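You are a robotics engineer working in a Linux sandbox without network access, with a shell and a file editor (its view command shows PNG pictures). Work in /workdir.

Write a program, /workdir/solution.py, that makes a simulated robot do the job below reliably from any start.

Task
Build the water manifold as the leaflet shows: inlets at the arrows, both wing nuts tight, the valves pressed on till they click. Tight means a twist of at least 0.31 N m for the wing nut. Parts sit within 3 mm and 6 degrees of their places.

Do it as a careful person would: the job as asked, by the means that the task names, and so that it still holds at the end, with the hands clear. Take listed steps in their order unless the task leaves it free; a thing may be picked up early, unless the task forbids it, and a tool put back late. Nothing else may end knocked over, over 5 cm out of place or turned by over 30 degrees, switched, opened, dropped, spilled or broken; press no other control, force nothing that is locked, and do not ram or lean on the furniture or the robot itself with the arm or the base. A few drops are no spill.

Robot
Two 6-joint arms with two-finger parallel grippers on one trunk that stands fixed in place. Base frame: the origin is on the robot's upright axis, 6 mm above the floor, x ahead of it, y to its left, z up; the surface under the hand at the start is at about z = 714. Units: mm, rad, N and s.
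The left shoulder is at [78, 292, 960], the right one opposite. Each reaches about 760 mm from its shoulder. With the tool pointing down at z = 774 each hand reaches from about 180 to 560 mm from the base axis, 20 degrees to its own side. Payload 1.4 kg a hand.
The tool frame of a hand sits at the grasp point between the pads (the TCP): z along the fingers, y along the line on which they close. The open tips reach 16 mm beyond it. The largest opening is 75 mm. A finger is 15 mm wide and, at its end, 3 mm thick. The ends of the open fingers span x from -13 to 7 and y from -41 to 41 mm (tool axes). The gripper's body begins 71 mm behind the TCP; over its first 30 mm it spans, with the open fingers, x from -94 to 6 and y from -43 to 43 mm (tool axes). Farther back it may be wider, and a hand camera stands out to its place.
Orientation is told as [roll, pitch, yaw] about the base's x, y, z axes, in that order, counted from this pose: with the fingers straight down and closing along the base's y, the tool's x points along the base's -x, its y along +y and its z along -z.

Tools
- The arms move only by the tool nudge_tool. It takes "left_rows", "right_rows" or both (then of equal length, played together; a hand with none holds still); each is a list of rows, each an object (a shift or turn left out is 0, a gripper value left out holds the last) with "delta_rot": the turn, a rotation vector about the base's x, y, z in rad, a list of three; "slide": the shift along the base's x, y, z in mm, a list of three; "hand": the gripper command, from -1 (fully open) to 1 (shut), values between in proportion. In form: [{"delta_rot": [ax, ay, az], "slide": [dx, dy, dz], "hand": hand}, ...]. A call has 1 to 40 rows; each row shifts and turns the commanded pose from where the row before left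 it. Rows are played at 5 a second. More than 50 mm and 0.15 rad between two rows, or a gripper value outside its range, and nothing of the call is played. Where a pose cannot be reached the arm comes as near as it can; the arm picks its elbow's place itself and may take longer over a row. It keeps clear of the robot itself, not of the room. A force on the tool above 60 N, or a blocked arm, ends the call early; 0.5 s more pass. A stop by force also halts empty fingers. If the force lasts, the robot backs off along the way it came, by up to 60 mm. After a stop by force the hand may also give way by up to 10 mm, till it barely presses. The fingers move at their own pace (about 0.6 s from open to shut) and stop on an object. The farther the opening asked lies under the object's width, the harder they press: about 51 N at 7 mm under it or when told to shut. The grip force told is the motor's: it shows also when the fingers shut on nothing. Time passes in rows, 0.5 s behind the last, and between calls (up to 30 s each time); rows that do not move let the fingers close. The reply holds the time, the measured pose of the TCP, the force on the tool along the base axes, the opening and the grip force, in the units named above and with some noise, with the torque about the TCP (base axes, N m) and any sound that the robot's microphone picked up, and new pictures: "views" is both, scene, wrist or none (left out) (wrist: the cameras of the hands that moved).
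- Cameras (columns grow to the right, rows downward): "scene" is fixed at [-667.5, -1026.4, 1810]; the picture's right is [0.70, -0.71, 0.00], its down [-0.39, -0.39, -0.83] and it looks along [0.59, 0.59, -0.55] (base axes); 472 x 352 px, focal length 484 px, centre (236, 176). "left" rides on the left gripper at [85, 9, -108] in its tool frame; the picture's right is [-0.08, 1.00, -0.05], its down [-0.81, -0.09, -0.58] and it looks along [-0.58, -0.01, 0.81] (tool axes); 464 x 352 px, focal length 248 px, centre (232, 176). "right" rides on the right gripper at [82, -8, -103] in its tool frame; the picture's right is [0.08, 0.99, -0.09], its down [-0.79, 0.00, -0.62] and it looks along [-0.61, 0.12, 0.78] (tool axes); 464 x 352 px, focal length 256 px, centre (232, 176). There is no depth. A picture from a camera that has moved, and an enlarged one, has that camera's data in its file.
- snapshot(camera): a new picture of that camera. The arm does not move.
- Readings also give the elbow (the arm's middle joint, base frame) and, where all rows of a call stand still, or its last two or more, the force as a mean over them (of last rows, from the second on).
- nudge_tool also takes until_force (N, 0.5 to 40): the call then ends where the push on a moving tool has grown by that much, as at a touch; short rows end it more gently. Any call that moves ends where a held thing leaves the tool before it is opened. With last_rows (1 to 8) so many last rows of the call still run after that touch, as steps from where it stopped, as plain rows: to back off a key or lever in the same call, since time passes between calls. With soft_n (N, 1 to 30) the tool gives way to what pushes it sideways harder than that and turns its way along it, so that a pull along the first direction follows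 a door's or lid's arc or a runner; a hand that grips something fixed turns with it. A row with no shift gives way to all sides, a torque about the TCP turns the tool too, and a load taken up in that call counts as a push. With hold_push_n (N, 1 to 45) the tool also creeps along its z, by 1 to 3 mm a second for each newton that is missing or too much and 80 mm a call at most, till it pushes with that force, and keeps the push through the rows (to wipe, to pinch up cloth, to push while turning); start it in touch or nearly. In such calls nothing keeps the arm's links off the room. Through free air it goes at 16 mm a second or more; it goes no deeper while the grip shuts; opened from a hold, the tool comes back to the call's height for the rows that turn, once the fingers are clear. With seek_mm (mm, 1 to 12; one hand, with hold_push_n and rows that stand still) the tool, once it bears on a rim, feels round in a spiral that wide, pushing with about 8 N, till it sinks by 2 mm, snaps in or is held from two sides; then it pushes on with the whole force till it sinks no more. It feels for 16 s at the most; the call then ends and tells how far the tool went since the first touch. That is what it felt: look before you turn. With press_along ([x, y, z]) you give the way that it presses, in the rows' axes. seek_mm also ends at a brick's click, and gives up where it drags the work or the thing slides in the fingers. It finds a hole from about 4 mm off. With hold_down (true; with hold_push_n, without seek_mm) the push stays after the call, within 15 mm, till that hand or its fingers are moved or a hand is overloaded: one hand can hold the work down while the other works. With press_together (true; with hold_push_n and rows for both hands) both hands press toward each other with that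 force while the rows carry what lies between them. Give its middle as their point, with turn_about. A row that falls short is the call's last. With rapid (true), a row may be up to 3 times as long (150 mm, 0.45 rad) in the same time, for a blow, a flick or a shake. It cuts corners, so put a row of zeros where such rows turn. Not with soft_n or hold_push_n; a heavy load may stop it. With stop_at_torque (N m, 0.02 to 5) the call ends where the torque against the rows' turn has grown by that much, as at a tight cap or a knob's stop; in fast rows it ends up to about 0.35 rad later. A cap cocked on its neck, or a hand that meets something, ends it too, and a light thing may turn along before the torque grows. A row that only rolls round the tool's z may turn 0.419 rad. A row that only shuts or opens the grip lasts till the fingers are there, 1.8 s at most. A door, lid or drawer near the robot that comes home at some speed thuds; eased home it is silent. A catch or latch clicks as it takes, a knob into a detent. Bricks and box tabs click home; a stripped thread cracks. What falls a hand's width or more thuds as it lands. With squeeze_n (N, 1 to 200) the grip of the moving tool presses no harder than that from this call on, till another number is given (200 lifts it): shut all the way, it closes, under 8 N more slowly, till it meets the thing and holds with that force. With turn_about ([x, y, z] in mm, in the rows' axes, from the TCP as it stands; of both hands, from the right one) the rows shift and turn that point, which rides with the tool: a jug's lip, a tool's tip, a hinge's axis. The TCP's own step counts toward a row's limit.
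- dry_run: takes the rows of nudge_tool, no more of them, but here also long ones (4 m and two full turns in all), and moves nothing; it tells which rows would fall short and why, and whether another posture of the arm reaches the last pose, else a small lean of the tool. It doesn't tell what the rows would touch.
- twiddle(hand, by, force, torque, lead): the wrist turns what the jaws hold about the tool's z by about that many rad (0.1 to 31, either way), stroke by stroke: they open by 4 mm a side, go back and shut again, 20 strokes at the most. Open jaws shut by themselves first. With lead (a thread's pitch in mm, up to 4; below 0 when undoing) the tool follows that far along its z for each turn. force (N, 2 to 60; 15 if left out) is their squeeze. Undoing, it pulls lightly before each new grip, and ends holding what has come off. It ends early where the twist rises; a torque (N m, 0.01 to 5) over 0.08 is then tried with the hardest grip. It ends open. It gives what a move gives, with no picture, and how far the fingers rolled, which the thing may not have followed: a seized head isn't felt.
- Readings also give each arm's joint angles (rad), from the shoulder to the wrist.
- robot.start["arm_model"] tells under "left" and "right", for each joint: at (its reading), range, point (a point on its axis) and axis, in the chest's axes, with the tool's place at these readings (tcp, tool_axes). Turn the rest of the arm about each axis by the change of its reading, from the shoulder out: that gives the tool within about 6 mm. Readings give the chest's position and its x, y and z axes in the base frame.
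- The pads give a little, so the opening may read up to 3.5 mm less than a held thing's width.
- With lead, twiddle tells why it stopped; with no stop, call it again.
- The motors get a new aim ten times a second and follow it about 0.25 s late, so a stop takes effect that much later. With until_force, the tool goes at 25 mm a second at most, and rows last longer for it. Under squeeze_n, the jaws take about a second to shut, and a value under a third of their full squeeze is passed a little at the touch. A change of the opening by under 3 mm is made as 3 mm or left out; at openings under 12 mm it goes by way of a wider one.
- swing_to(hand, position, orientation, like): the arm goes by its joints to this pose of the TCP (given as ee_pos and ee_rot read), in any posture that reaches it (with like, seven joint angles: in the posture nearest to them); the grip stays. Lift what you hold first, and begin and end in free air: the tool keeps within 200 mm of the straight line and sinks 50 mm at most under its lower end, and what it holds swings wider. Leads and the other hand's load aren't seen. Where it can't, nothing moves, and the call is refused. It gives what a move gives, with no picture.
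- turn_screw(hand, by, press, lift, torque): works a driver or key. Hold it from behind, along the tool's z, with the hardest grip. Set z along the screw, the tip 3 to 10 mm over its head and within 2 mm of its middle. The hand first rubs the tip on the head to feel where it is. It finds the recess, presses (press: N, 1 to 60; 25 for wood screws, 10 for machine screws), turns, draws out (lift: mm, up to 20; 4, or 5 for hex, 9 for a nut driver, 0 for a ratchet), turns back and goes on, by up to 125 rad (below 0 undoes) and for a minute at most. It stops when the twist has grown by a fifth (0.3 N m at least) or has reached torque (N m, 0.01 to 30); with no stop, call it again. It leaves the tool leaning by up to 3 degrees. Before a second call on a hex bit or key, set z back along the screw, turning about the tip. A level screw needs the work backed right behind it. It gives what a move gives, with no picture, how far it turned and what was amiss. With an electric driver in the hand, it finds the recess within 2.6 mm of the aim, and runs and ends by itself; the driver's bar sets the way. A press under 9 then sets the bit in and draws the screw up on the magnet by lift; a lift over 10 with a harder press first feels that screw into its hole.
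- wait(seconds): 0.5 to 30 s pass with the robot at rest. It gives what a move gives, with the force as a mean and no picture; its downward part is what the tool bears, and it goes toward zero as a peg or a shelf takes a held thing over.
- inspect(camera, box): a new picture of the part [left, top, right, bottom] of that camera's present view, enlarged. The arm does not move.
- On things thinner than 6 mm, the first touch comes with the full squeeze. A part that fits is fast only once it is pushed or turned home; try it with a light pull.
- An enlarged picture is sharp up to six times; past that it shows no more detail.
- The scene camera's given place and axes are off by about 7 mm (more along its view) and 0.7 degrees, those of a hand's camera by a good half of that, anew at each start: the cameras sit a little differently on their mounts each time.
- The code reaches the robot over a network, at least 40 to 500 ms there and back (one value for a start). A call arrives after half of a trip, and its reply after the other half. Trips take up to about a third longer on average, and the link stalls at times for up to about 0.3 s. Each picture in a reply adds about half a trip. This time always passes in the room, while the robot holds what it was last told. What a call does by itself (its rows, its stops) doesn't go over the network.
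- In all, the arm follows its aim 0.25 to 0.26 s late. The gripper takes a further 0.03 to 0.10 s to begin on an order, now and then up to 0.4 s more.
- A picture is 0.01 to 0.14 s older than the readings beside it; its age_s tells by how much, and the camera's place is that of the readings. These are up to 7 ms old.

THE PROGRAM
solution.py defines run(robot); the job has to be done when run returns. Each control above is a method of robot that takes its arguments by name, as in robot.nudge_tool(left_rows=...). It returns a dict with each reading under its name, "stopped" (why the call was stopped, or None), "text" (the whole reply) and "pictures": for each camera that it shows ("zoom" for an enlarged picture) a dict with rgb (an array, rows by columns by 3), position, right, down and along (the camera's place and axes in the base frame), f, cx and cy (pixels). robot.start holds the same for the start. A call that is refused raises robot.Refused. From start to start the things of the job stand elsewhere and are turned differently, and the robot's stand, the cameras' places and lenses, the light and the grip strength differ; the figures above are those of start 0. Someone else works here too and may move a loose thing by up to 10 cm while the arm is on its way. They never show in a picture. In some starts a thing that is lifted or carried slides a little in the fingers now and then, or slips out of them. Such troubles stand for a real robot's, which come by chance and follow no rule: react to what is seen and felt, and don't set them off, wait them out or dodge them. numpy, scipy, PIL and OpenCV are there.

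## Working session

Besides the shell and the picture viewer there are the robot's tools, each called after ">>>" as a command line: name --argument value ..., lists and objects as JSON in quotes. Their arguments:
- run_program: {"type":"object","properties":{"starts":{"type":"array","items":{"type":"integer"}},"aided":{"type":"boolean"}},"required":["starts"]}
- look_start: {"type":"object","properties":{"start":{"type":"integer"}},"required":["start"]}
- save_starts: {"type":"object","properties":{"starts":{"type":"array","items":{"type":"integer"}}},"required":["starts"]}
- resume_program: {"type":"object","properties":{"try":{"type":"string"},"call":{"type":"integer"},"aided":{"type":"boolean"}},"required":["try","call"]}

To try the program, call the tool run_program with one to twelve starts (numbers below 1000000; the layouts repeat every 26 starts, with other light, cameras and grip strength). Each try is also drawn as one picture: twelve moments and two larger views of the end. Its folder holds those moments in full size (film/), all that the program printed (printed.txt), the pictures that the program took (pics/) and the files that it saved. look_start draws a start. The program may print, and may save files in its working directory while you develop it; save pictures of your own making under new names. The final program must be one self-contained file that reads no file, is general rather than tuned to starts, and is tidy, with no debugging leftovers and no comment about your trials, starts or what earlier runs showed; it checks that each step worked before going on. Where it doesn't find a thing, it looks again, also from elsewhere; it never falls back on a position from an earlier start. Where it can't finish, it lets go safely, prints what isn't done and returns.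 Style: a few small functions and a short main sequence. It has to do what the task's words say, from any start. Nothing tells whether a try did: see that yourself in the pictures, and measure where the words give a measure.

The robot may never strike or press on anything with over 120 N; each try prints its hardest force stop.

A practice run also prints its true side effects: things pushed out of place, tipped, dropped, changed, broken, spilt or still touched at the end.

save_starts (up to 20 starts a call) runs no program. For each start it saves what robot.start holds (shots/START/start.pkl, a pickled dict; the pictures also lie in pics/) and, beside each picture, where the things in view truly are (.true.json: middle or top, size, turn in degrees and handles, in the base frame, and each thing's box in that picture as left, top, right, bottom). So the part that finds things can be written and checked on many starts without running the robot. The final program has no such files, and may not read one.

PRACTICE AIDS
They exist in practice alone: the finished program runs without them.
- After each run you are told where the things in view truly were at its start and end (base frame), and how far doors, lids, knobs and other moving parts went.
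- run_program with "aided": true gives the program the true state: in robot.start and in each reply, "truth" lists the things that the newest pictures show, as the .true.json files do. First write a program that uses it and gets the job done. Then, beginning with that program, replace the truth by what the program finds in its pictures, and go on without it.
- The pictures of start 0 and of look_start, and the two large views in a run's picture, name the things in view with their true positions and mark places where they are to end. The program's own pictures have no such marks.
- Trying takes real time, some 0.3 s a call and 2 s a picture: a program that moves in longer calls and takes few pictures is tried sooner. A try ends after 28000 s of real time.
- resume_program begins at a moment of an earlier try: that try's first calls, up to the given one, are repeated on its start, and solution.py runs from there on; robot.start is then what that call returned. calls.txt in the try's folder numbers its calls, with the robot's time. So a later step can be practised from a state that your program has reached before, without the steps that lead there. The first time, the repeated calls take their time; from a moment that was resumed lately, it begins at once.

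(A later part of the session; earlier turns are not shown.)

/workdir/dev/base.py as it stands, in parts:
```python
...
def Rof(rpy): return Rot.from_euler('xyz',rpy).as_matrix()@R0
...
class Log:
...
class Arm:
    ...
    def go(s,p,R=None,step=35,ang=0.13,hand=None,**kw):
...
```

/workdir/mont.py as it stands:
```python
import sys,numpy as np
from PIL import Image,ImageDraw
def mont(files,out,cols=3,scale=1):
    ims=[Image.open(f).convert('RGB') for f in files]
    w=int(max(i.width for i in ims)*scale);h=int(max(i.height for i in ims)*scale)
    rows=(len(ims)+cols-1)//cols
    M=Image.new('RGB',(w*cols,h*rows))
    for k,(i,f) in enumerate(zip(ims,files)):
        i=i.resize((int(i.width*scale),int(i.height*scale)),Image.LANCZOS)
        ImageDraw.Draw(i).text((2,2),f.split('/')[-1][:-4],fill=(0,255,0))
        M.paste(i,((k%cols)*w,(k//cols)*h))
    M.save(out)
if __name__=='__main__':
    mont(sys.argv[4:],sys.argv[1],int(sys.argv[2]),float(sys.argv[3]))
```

View /workdir/pics/m.png

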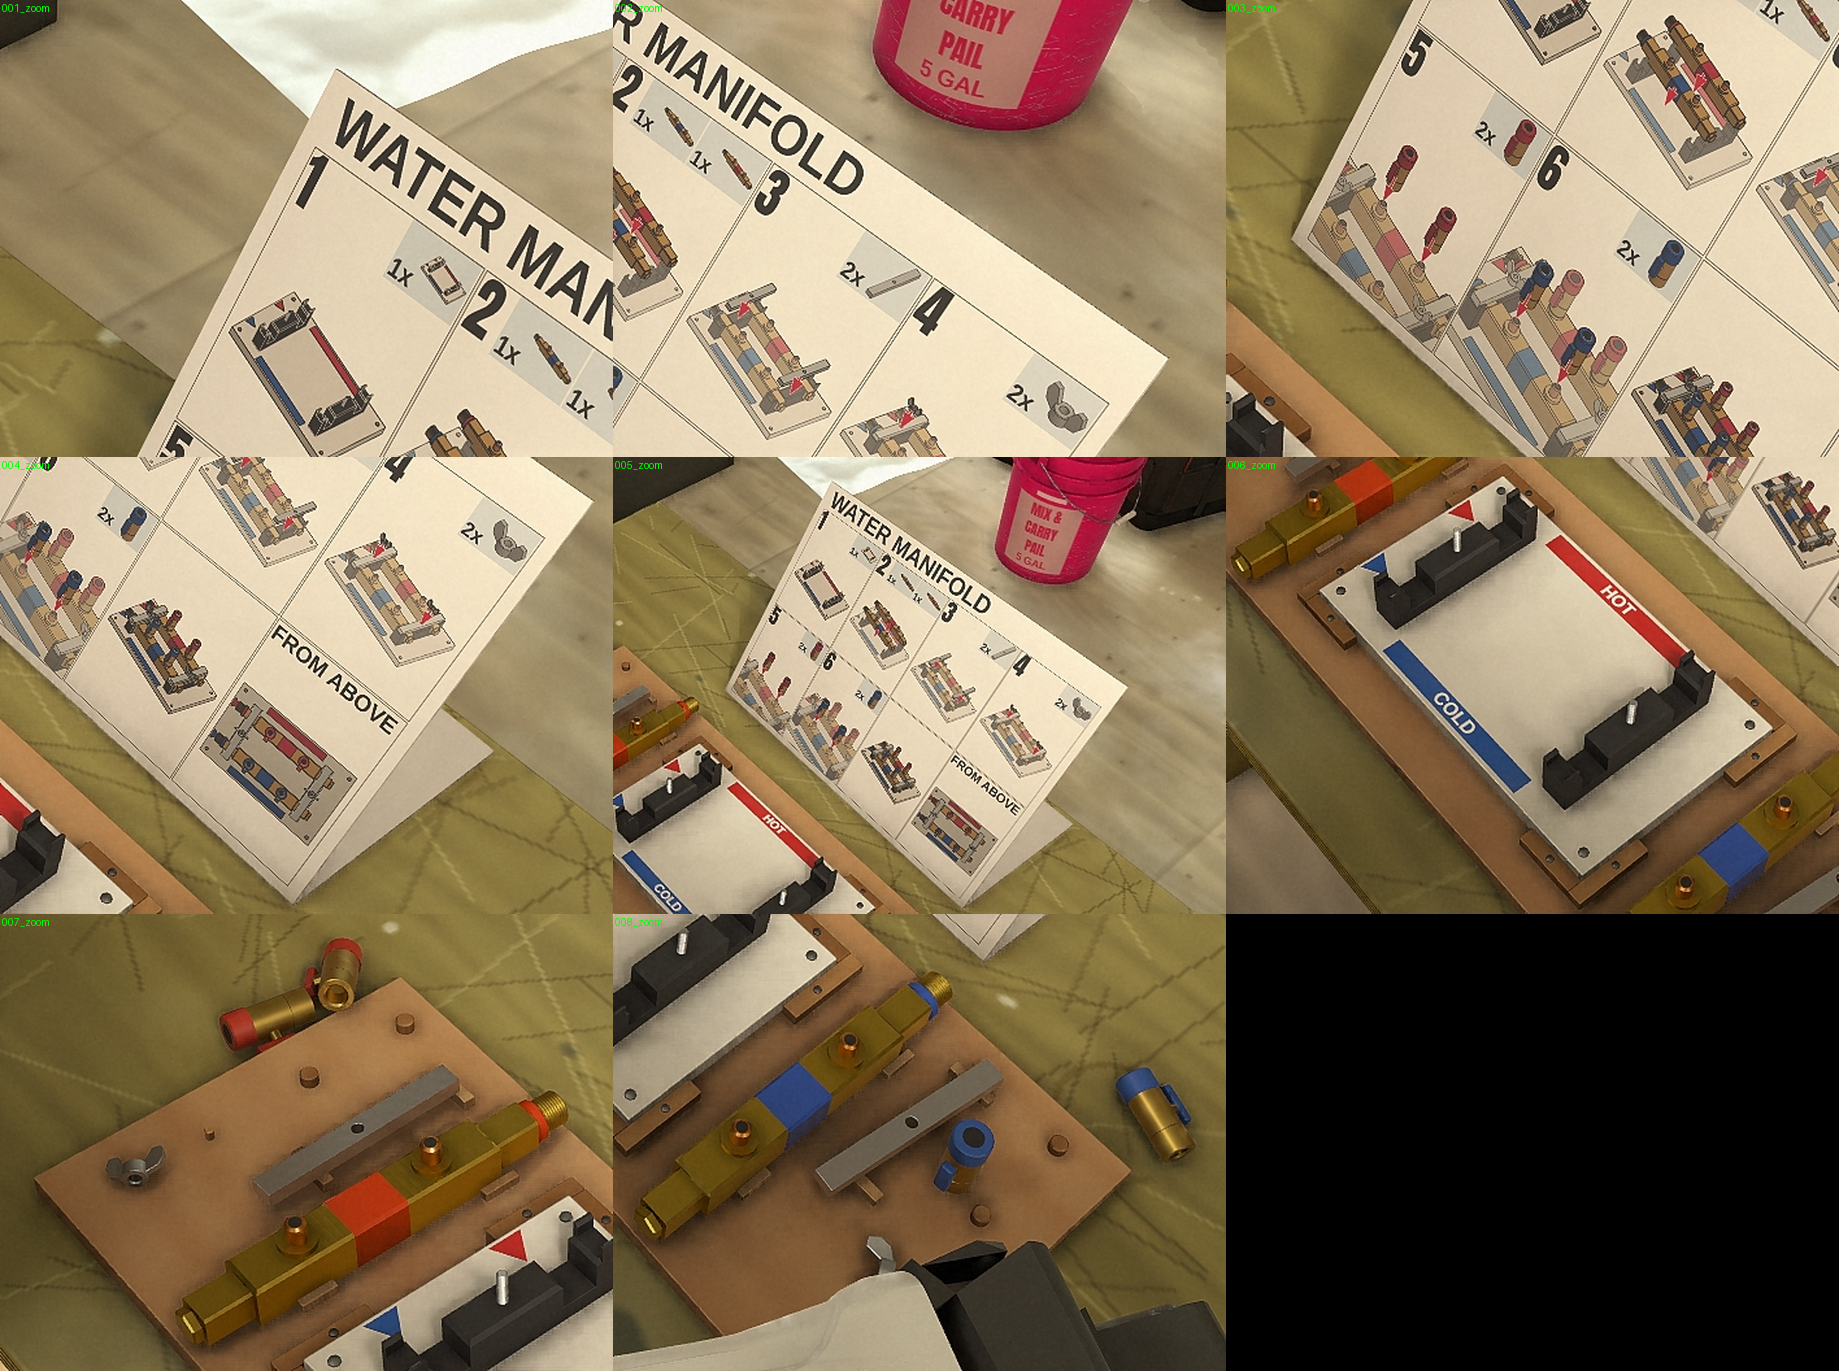

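```bash
cd /workdir; python3 mont.py pics/m.png 3 1.3 $(ls runs/005_start0/pics/*.png | grep -v /000_); python3 - <<'E'
import pickle,glob
for f in sorted(glob.glob('runs/005_start0/log/*.pkl'))[25:32]:
    n,kw,o=pickle.load(open(f,'rb'))
    print(f,n,{k:v for k,v in o.items() if k not in('text','truth','pictures') and not k.startswith(('left_','right_','chest'))},o.get('left_joint angles'))
E
```

```text
runs/005_start0/log/0025.pkl nudge_tool {'stopped': None, 't': 21.1, 'left hand out of reach, approached as far as the arm can': "row 5 (row 5: the arm can't take that pose from this posture; short by 8.0 mm and 0.017 rad)", "left joints allow a turn about the tool's z of": [0.0, -1.396]} [0.621, 1.077, 0.0, 0.353, 1.452, 1.714, 0.59]
runs/005_start0/log/0026.pkl nudge_tool {'stopped': None, 't': 21.8, 'left hand out of reach, approached as far as the arm can': 'row 1 (row 1: joint 4 at its end (1 is at the shoulder); short by 15.0 mm and 0.07 rad)', "left joints allow a turn about the tool's z of": [0.0, -1.396]} [0.621, 1.08, 0.0, 0.342, 1.454, 1.721, 0.595]
runs/005_start0/log/0027.pkl nudge_tool {'stopped': None, 't': 22.6, 'left hand out of reach, approached as far as the arm can': 'row 1 (row 1: joint 4 at its end (1 is at the shoulder); short by 9.0 mm and 0.07 rad)', "left joints allow a turn about the tool's z of": [0.0, -1.396]} [0.621, 1.103, 0.0, 0.314, 1.456, 1.717, 0.597]
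runs/005_start0/log/0028.pkl nudge_tool {'stopped': None, 't': 25.0, "left joints allow a turn about the tool's z of": [2.269, -1.745]} [0.67, 0.634, 0.0, 1.616, -0.232, 2.183, 0.281]
runs/005_start0/log/0029.pkl nudge_tool {'stopped': None, 't': 27.8, "left joints allow a turn about the tool's z of": [2.094, -2.094]} [-0.037, 0.14, 0.0, 2.135, 0.215, 1.56, -0.012]
runs/005_start0/log/0030.pkl nudge_tool {'stopped': None, 't': 29.6, "right joints allow a turn about the tool's z of": [2.094, -2.094]} [-0.037, 0.141, 0.0, 2.135, 0.22, 1.553, -0.019]
runs/005_start0/log/0031.pkl dry_run {'stopped': None, 'right hand would fall short': 'row 3, 4, 5, 6 (row 3: joint 4 at its end (1 is at the shoulder); short by 44.0 mm and 0.0 rad; no clear posture reaches the last pose from here)'} None
```

View /workdir/pics/m.png

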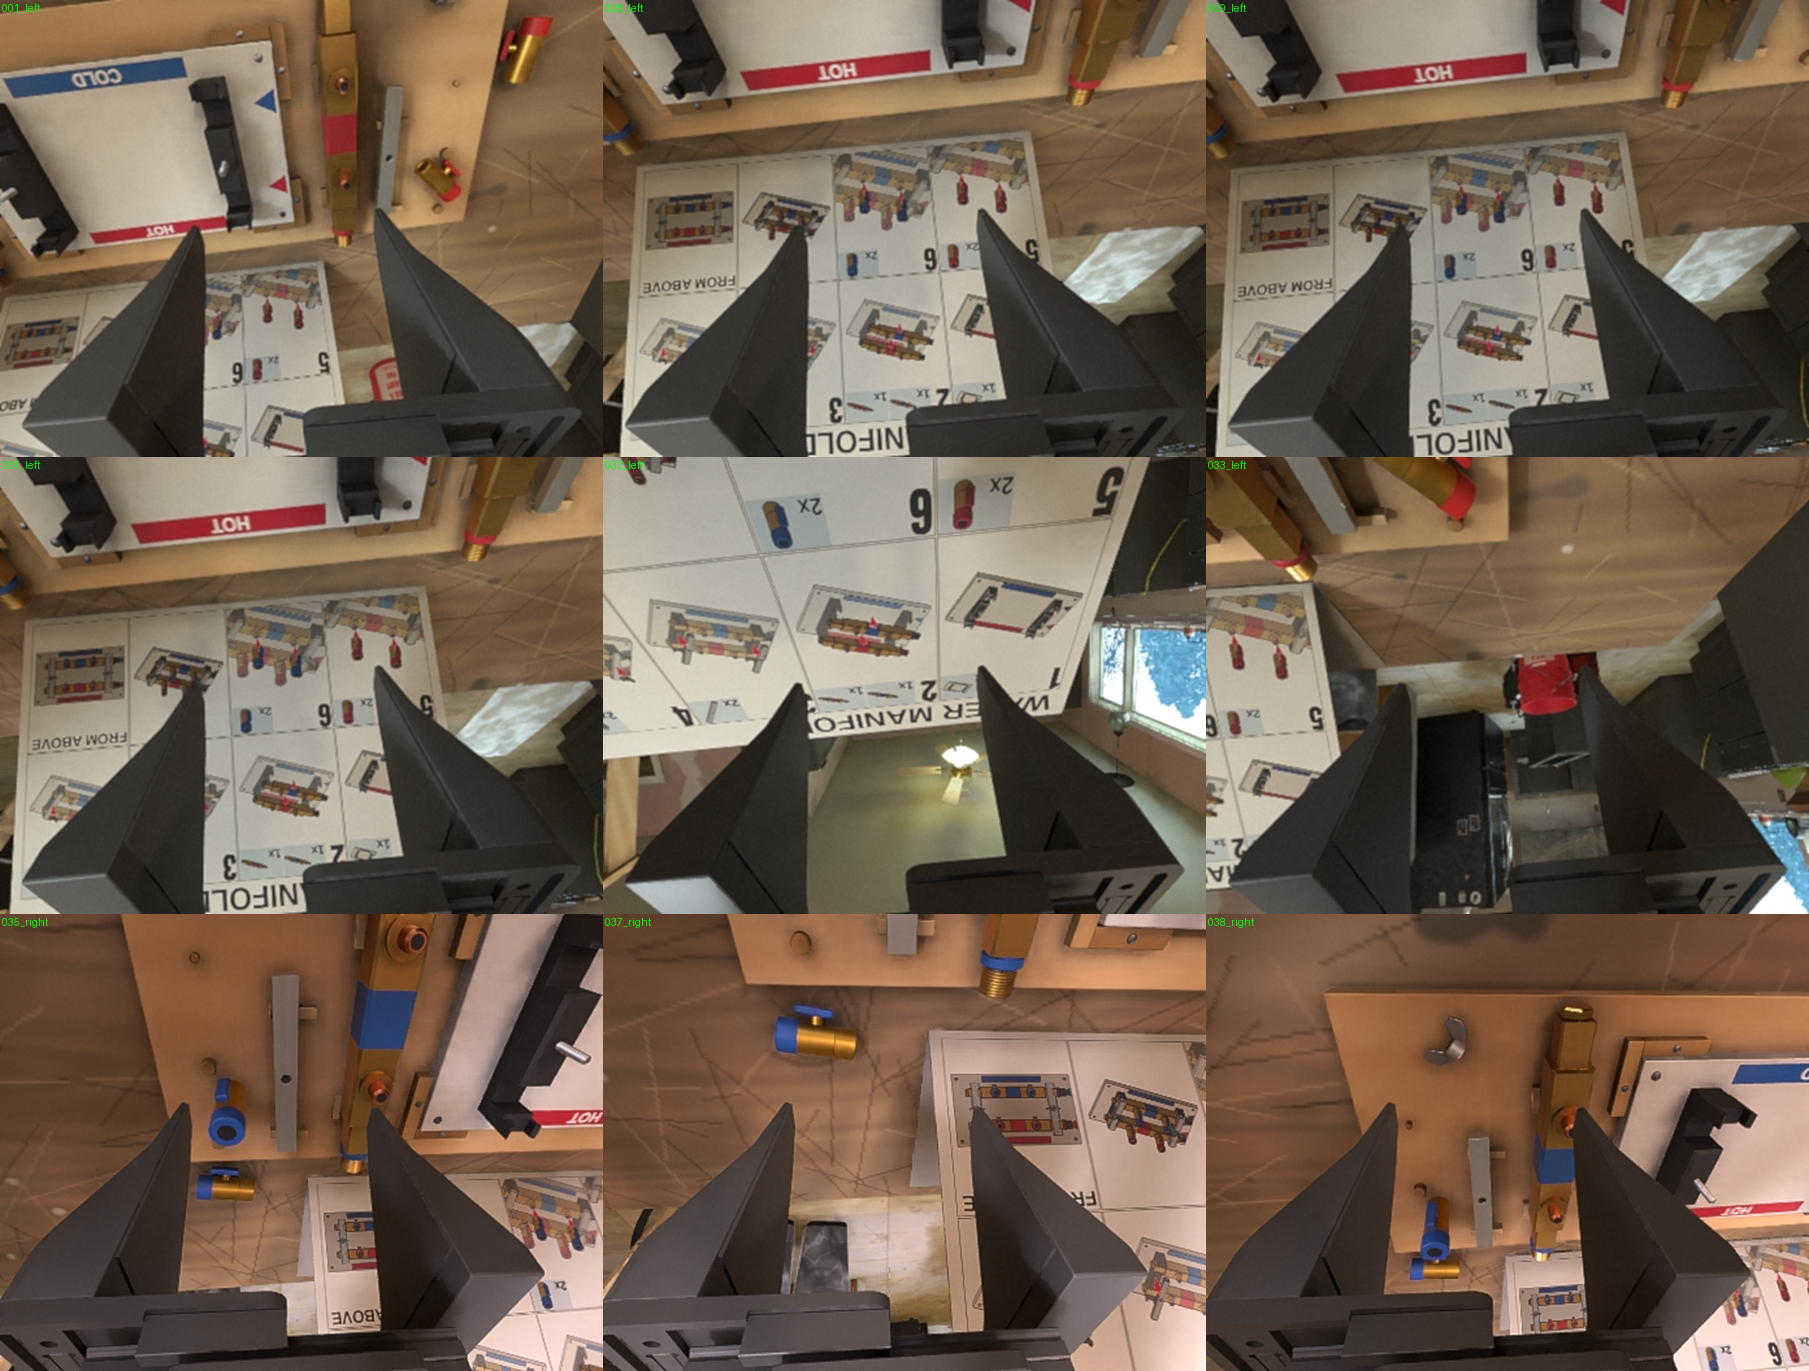

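```bash
cd /workdir; cat >> dev/base.py <<'E'

Z=np.array([0,0,1.])
def unit(v): v=np.asarray(v,float); return v/np.linalg.norm(v)
SH={'left':np.array([60,300,960.]),'right':np.array([60,-300,960.])}
WR=np.array([-44.,0,-166.3])
def ik(side,p,R):
    """q1 (ccw), q2, q4, q5, q6, q7 ; reach"""
    W=p+R@WR-SH[side]
    q1=np.arctan2(W[1],W[0]); u=np.array([np.cos(q1),np.sin(q1),0]); n=np.cross(Z,u)
    z=R[:,2]; s=z@n; d=unit(z-s*n)   # link j5->j6 direction
    a=np.arctan2(d@u,d[2])%(2*np.pi)
    P=W-74*d; r=P@u-20; h=P[2]; D=np.hypot(r,h)
    c=(D*D-264**2-252.3**2)/(2*264*252.3); e=np.arccos(np.clip(c,-1,1))
    q2=np.arctan2(r,h)-np.arctan2(252.3*np.sin(e),264+252.3*np.cos(e)); q4=e+0.240
    q5=a-q2-q4; q6=np.arcsin(s); ax=np.cross(n,d)  # j6 axis (= tool x at zero roll)
    q7=np.arctan2(R[:,0]@np.cross(z,ax),R[:,0]@ax)
    return np.array([q1,q2,q4,q5,q6,q7]),D
def fk(side,q):
    q1,q2,q4,q5,q6,q7=q
    u=np.array([np.cos(q1),np.sin(q1),0]); n=np.cross(Z,u)
    dr=lambda a:np.sin(a)*u+np.cos(a)*Z
    d=dr(q2+q4+q5); W=SH[side]+20*u+264*dr(q2)+252.3*dr(q2+q4-0.240)+74*d
    z=np.cos(q6)*d+np.sin(q6)*n; ax=np.cross(n,d); x=np.cos(q7)*ax+np.sin(q7)*np.cross(z,ax)
    R=np.column_stack([x,np.cross(z,x),z]); return W-R@WR,R
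def proj(pic,P):
    d=np.asarray(P,float)-pic['position']; z=d@pic['along']
    return np.stack([pic['cx']+pic['f']*(d@pic['right'])/z,pic['cy']+pic['f']*(d@pic['down'])/z],-1)
def zoom(rb,cam,uv,k):
    w,h=464/k,352/k
    x=float(np.clip(uv[0]-w/2,0,464-w)); y=float(np.clip(uv[1]-h/2,0,352-h))
    return rb.inspect(camera=cam,box=[x,y,x+w,y+h])['pictures']['zoom']
E
cd dev; python3 - <<'E'
from base import *
import glob
for f in sorted(glob.glob('../runs/005_start0/log/*.pkl'))[::4]+['../runs/005_start0/log/0028.pkl']:
    n,kw,o=pickle.load(open(f,'rb'))
    if 'left_ee_pos' not in o: continue
    for s in ('left','right'):
        p=np.array(o[s+'_ee_pos']);R=Rof(o[s+'_ee_rot']); q,D=ik(s,p,R); pp,RR=fk(s,q)
        print(s,np.round(q,3).tolist(),o[s+'_joint angles'],np.abs(pp-p).max().round(2),np.abs(RR-R).max().round(4))
E
```

```text
left [-0.389, 0.029, 1.624, 1.489, 0.0, -0.38] [0.389, 0.03, 0.0, 1.623, 1.489, 1.571, 0.38] 0.0 0.0
right [-0.376, 0.435, 1.409, 1.285, -0.01, -0.36] [-0.377, 0.435, 0.0, 1.41, 1.285, 1.58, -0.361] 0.0 0.0
left [-0.495, 0.557, 1.222, 1.368, -0.001, -0.49] [0.494, 0.557, 0.0, 1.223, 1.367, 1.569, 0.49] 0.0 0.0
right [-0.377, 0.435, 1.409, 1.285, -0.01, -0.359] [-0.377, 0.435, 0.0, 1.41, 1.285, 1.58, -0.361] 0.0 0.0
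left [-0.493, 0.583, 1.171, 1.377, -0.002, -0.49] [0.494, 0.583, 0.0, 1.169, 1.377, 1.569, 0.489] 0.0 0.0
right [-0.377, 0.435, 1.409, 1.285, -0.01, -0.359] [-0.377, 0.435, 0.0, 1.41, 1.285, 1.58, -0.361] 0.0 0.0
left [-0.487, 0.597, 1.147, 1.386, -0.002, -0.487] [0.487, 0.597, 0.0, 1.147, 1.384, 1.569, 0.487] 0.0 0.0
right [-0.377, 0.435, 1.409, 1.285, -0.01, -0.359] [-0.377, 0.435, 0.0, 1.41, 1.285, 1.58, -0.361] 0.0 0.0
left [-0.479, 0.597, 1.151, 1.388, -0.0, -0.486] [0.48, 0.595, 0.0, 1.154, 1.386, 1.569, 0.487] 0.0 0.0
right [-0.377, 0.435, 1.409, 1.285, -0.01, -0.359] [-0.377, 0.435, 0.0, 1.41, 1.285, 1.58, -0.361] 0.0 0.0
left [-0.479, 0.594, 1.143, 1.407, -0.001, -0.484] [0.478, 0.595, 0.0, 1.143, 1.407, 1.569, 0.483] 0.0 0.0
right [-0.377, 0.435, 1.409, 1.285, -0.01, -0.359] [-0.377, 0.435, 0.0, 1.41, 1.285, 1.58, -0.361] 0.0 0.0
left [-0.477, 0.595, 1.143, 1.394, -0.001, -0.481] [0.476, 0.595, 0.0, 1.143, 1.395, 1.569, 0.48] 0.0 0.0
right [-0.377, 0.435, 1.409, 1.285, -0.01, -0.359] [-0.377, 0.435, 0.0, 1.41, 1.285, 1.58, -0.361] 0.0 0.0
left [-0.67, 0.634, 1.616, -0.231, 0.612, -0.281] [0.67, 0.634, 0.0, 1.616, -0.232, 2.183, 0.281] 0.0 0.0
right [-0.377, 0.435, 1.409, 1.285, -0.01, -0.359] [-0.377, 0.435, 0.0, 1.41, 1.285, 1.58, -0.361] 0.0 0.0
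left [0.038, 0.141, 2.134, 0.221, -0.019, 0.02] [-0.037, 0.141, 0.0, 2.135, 0.22, 1.553, -0.019] 0.0 0.0
right [-0.006, 1.29, 0.24, 1.545, -0.004, -0.018] [-0.005, 1.255, 0.0, 0.312, 1.508, 1.574, -0.017] 0.04 0.0
left [-0.67, 0.634, 1.616, -0.231, 0.612, -0.281] [0.67, 0.634, 0.0, 1.616, -0.232, 2.183, 0.281] 0.0 0.0
right [-0.377, 0.435, 1.409, 1.285, -0.01, -0.359] [-0.377, 0.435, 0.0, 1.41, 1.285, 1.58, -0.361] 0.0 0.0
```

```bash
cd /workdir; cat > solution.py <<'E'
import sys; sys.path.insert(0,'/workdir/dev')
from base import *
def look(rb,A,p,rpy,targets=(),k=3):
    R=Rof(rpy); q,D=ik(A.side,np.array(p,float),R)
    if D>512 or abs(q[3])>1.5: print('skip',p,rpy,q,D); return
    A.go(p,R); r=A.go(p,R,views='wrist'); pic=r['pictures'][A.side]
    for t in targets:
        kk=t[3] if len(t)>3 else k
        zoom(rb,A.side,proj(pic,t[:3]),kk)
def run(robot):
    rb=Log(robot); L=Arm(rb,'left'); R=Arm(rb,'right')
    c=np.array([409,-32,740.])
    L.go([300,330,950],Rof([0,0,0]))
    # right camera: leaflet + backboard
    look(rb,R,[450,-110,900],[0,-0.35,0],[(610,-210,770,4),(610,-105,770,4),(610,0,770,4),(610,100,770,4)])
    look(rb,R,[380,-80,880],[0,0.1,0],[c+[0,-110,20],c+[0,110,20],c+[0,0,0]],2)
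    look(rb,R,[400,-140,850],[0,0.0,0],[c+[-50,-110,20],c+[50,-110,20],c+[0,-110,40]],3)
    look(rb,R,[390,-200,830],[0.3,0.0,1.2],[c+[-50,-110,20],c+[50,-110,20],c+[0,110,40]],3)
    look(rb,R,[400,-100,860],[-0.5,0.0,-0.9],[c+[-50,-110,20],c+[50,-110,20]],3)
    look(rb,R,[400,-330,830],[0,0.0,0],[(415-90,-237,750),(415,-237,750),(415+90,-237,750),(455,-297,742,2),(472,-338,756,5),(318,-321,736,6)],3)
    look(rb,R,[330,-321,790],[0,0.3,0],[(318,-321,736,5)],3)
    look(rb,R,[330,-321,790],[0,0.0,-0.7],[(318,-321,736,5)],3)
    look(rb,R,[330,-321,790],[0,0.0,0.9],[(318,-321,736,5)],3)
    look(rb,R,[420,-340,830],[0.5,0.0,1.5],[(415-90,-237,750),(415,-237,750),(415+90,-237,750),(455,-297,742,2),(472,-338,756,5)],3)
    look(rb,R,[540,-347,790],[0,-0.1,0],[(583,-347,724,5)],3)
    R.go([300,-330,950],Rof([0,0,0]))
    look(rb,L,[380,30,880],[0,0.1,0],[c+[0,-110,20],c+[0,110,20],c+[0,0,0]],2)
    look(rb,L,[380,320,800],[0,0.1,0],[(340,351,724,4),(457,287,739,4),(288,261,736,5)],2)
    look(rb,L,[330,250,800],[0,0.1,0.5],[(340,351,724,4),(288,261,736,5)],2)
    L.go(L.p,hand=1); L.go(L.p,views='wrist')
    zoom(rb,'left',(232,176),3)
E
```

```text
(no output)
```

>>> run_program --starts '[0]' --aided true

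```text
start 0: the program ran to its end; ended at 43 s after 60 calls; force stops 0; side effects: none; picture: runs/006_start0/film.png
truly, at the start (base frame, mm): red manifold bar middle [402.0, 173.0, 752.0], turned -178.0 degrees; blue manifold bar middle [415.0, -237.0, 752.0], turned -178.0 degrees; clamp strap middle [426.0, 224.0, 742.0], turned 89.0 degrees; clamp strap middle [455.0, -297.0, 742.0], turned 93.0 degrees; wing nut middle [288.0, 261.0, 736.0], turned -115.0 degrees; wing nut middle [318.0, -321.0, 736.0], turned -37.0 degrees; red valve middle [340.0, 351.0, 724.0], turned -89.0 degrees; red valve middle [457.0, 287.0, 739.0], turned 144.0 degrees; blue valve middle [472.0, -338.0, 756.0], turned -80.0 degrees; blue valve middle [583.0, -347.0, 724.0], turned -16.0 degrees; manifold backboard middle [409.0, -32.0, 763.0], turned -88.0 degrees; manifold job board middle [409.0, -32.0, 726.0], turned -88.0 degrees; work light middle [158.0, -712.0, 882.0], turned -42.0 degrees
truly, at the end (base frame, mm): red manifold bar middle [402.0, 173.0, 752.0], turned -178.0 degrees; blue manifold bar middle [415.0, -237.0, 752.0], turned -178.0 degrees; clamp strap middle [426.0, 224.0, 742.0], turned 89.0 degrees; clamp strap middle [455.0, -297.0, 742.0], turned 93.0 degrees; wing nut middle [288.0, 261.0, 736.0], turned -115.0 degrees; wing nut middle [318.0, -321.0, 736.0], turned -37.0 degrees; red valve middle [340.0, 351.0, 724.0], turned -89.0 degrees; red valve middle [457.0, 287.0, 739.0], turned 144.0 degrees; blue valve middle [472.0, -338.0, 756.0], turned -80.0 degrees; blue valve middle [583.0, -347.0, 724.0], turned -16.0 degrees; manifold backboard middle [409.0, -32.0, 763.0], turned -88.0 degrees; manifold job board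 middle [409.0, -32.0, 726.0], turned -88.0 degrees
1] None
right go [380. -80. 880.] err [ 3.3 -5.1  2.5] [-0.16 -1.61  0.7 ] F [-5.1, -2.9, -0.4] None
right go [380. -80. 880.] err [ 2.5 -4.8  3.8] [-0.17 -1.43  0.42] F [-5.3, -3.1, -0.8] None
right go [ 400. -140.  850.] err [-9.4  0.2 -4.5] [-0.92  3.51 -1.57] F [4.8, 1.7, -0.6] None
right go [ 400. -140.  850.] err [-2.2  1.5 -3.9] [-0.33  1.78 -0.91] F [5.0, 1.8, 0.1] None
right go [ 390. -200.  830.] err [2.1 1.4 5.2] [-0.82 -1.71 -1.83] F [-4.0, 0.1, -0.1] None
right go [ 390. -200.  830.] err [2.1 1.  5.2] [-0.32 -1.6  -0.18] F [-3.1, -0.7, 0.2] None
skip [400, -100, 860] [-0.5, 0.0, -0.9] [ 0.46  1.17  0.6   1.86 -0.1   1.39] 507.836718846119
right go [ 400. -330.  830.] err [-3.   3.1 -5.2] [0.94 1.85 1.82] F [4.2, -0.2, -0.7] None
right go [ 400. -330.  830.] err [-2.8  3.4 -5.2] [0.79 1.84 1.02] F [3.9, 0.4, -0.3] None
right go [ 330. -321.  790.] err [ 7.8 -1.2  4.7] [ 0.78 -2.4   0.29] F [-0.2, -0.6, 1.1] None
right go [ 330. -321.  790.] err [ 7.5 -1.1  4.8] [ 0.5  -2.29  0.14] F [0.0, -1.1, 2.0] None
right go [ 330. -321.  790.] err [-7.7  0.2 -1.6] [0.11 2.34 2.72] F [3.7, -0.2, -1.5] None
right go [ 330. -321.  790.] err [-3.6  0.7 -2.3] [-0.15  1.53  1.33] F [3.1, -0.2, -1.3] None
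right go [ 330. -321.  790.] err [-5.3 -0.7 -3.7] [-0.44  1.63 -2.59] F [2.8, -0.3, -2.0] None
right go [ 330. -321.  790.] err [-3.8 -1.3 -3.7] [-0.45  1.54 -1.27] F [3.5, -0.6, -1.8] None
skip [420, -340, 830] [0.5, 0.0, 1.5] [-0.    0.96  1.14  1.54  0.03 -1.51] 465.15310209769996
right go [ 540. -347.  790.] err [11.   0.5  9.9] [-0.88 -3.29  2.85] F [-5.0, 0.8, -0.3] None
right go [ 540. -347.  790.] err [ 3.   2.3 10.5] [-0.55 -1.27  1.25] F [-7.4, 1.2, 0.0] None
right go [ 300. -330.  950.] err [8.4 0.7 0.1] [ 0.  -1.2  0. ] F [3.1, 0.7, 1.7] None
left go [380.  30. 880.] err [ 5.2 -0.5  0.9] [-0.83 -2.28 -1.25] F [-4.4, 3.0, -1.8] None
left go [380.  30. 880.] err [0.7 1.4 3.1] [-0.12 -1.2  -0.73] F [-4.9, 3.8, -0.9] None
left go [380. 320. 800.] err [ 2.2 -5.2  4. ] [-0.29  0.17  1.92] F [2.6, 0.8, -0.1] None
left go [380. 320. 800.] err [ 3.3 -3.2  3.3] [-0.34 -0.23  0.95] F [1.4, -0.5, -0.2] None
left go [330. 250. 800.] err [-4.7  3.7 -3.4] [ 0.58  1.85 -2.56] F [2.3, 1.2, -1.1] None
left go [330. 250. 800.] err [-1.3  1.5 -4.8] [ 0.78  1.07 -0.36] F [3.0, 0.6, -1.2] None
left go [330. 250. 800.] err [-1.3  0.8 -4.7] [ 0.67  1.15 -0.18] F [2.2, 0.2, -1.7] None
left go [330. 250. 800.] err [-1.3  0.7 -4.7] [ 0.67  1.15 -0.18] F [3.3, 1.3, -0.7] None
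```

```bash
cd /workdir; F=($(ls runs/006_start0/pics/*.png | grep -v /000_)); echo ${#F[@]}; python3 mont.py pics/m1.png 4 1 ${F[@]:0:16}; python3 mont.py pics/m2.png 4 1 ${F[@]:16:16};python3 mont.py pics/m3.png 4 1 ${F[@]:32:16}
```

```text
45
```

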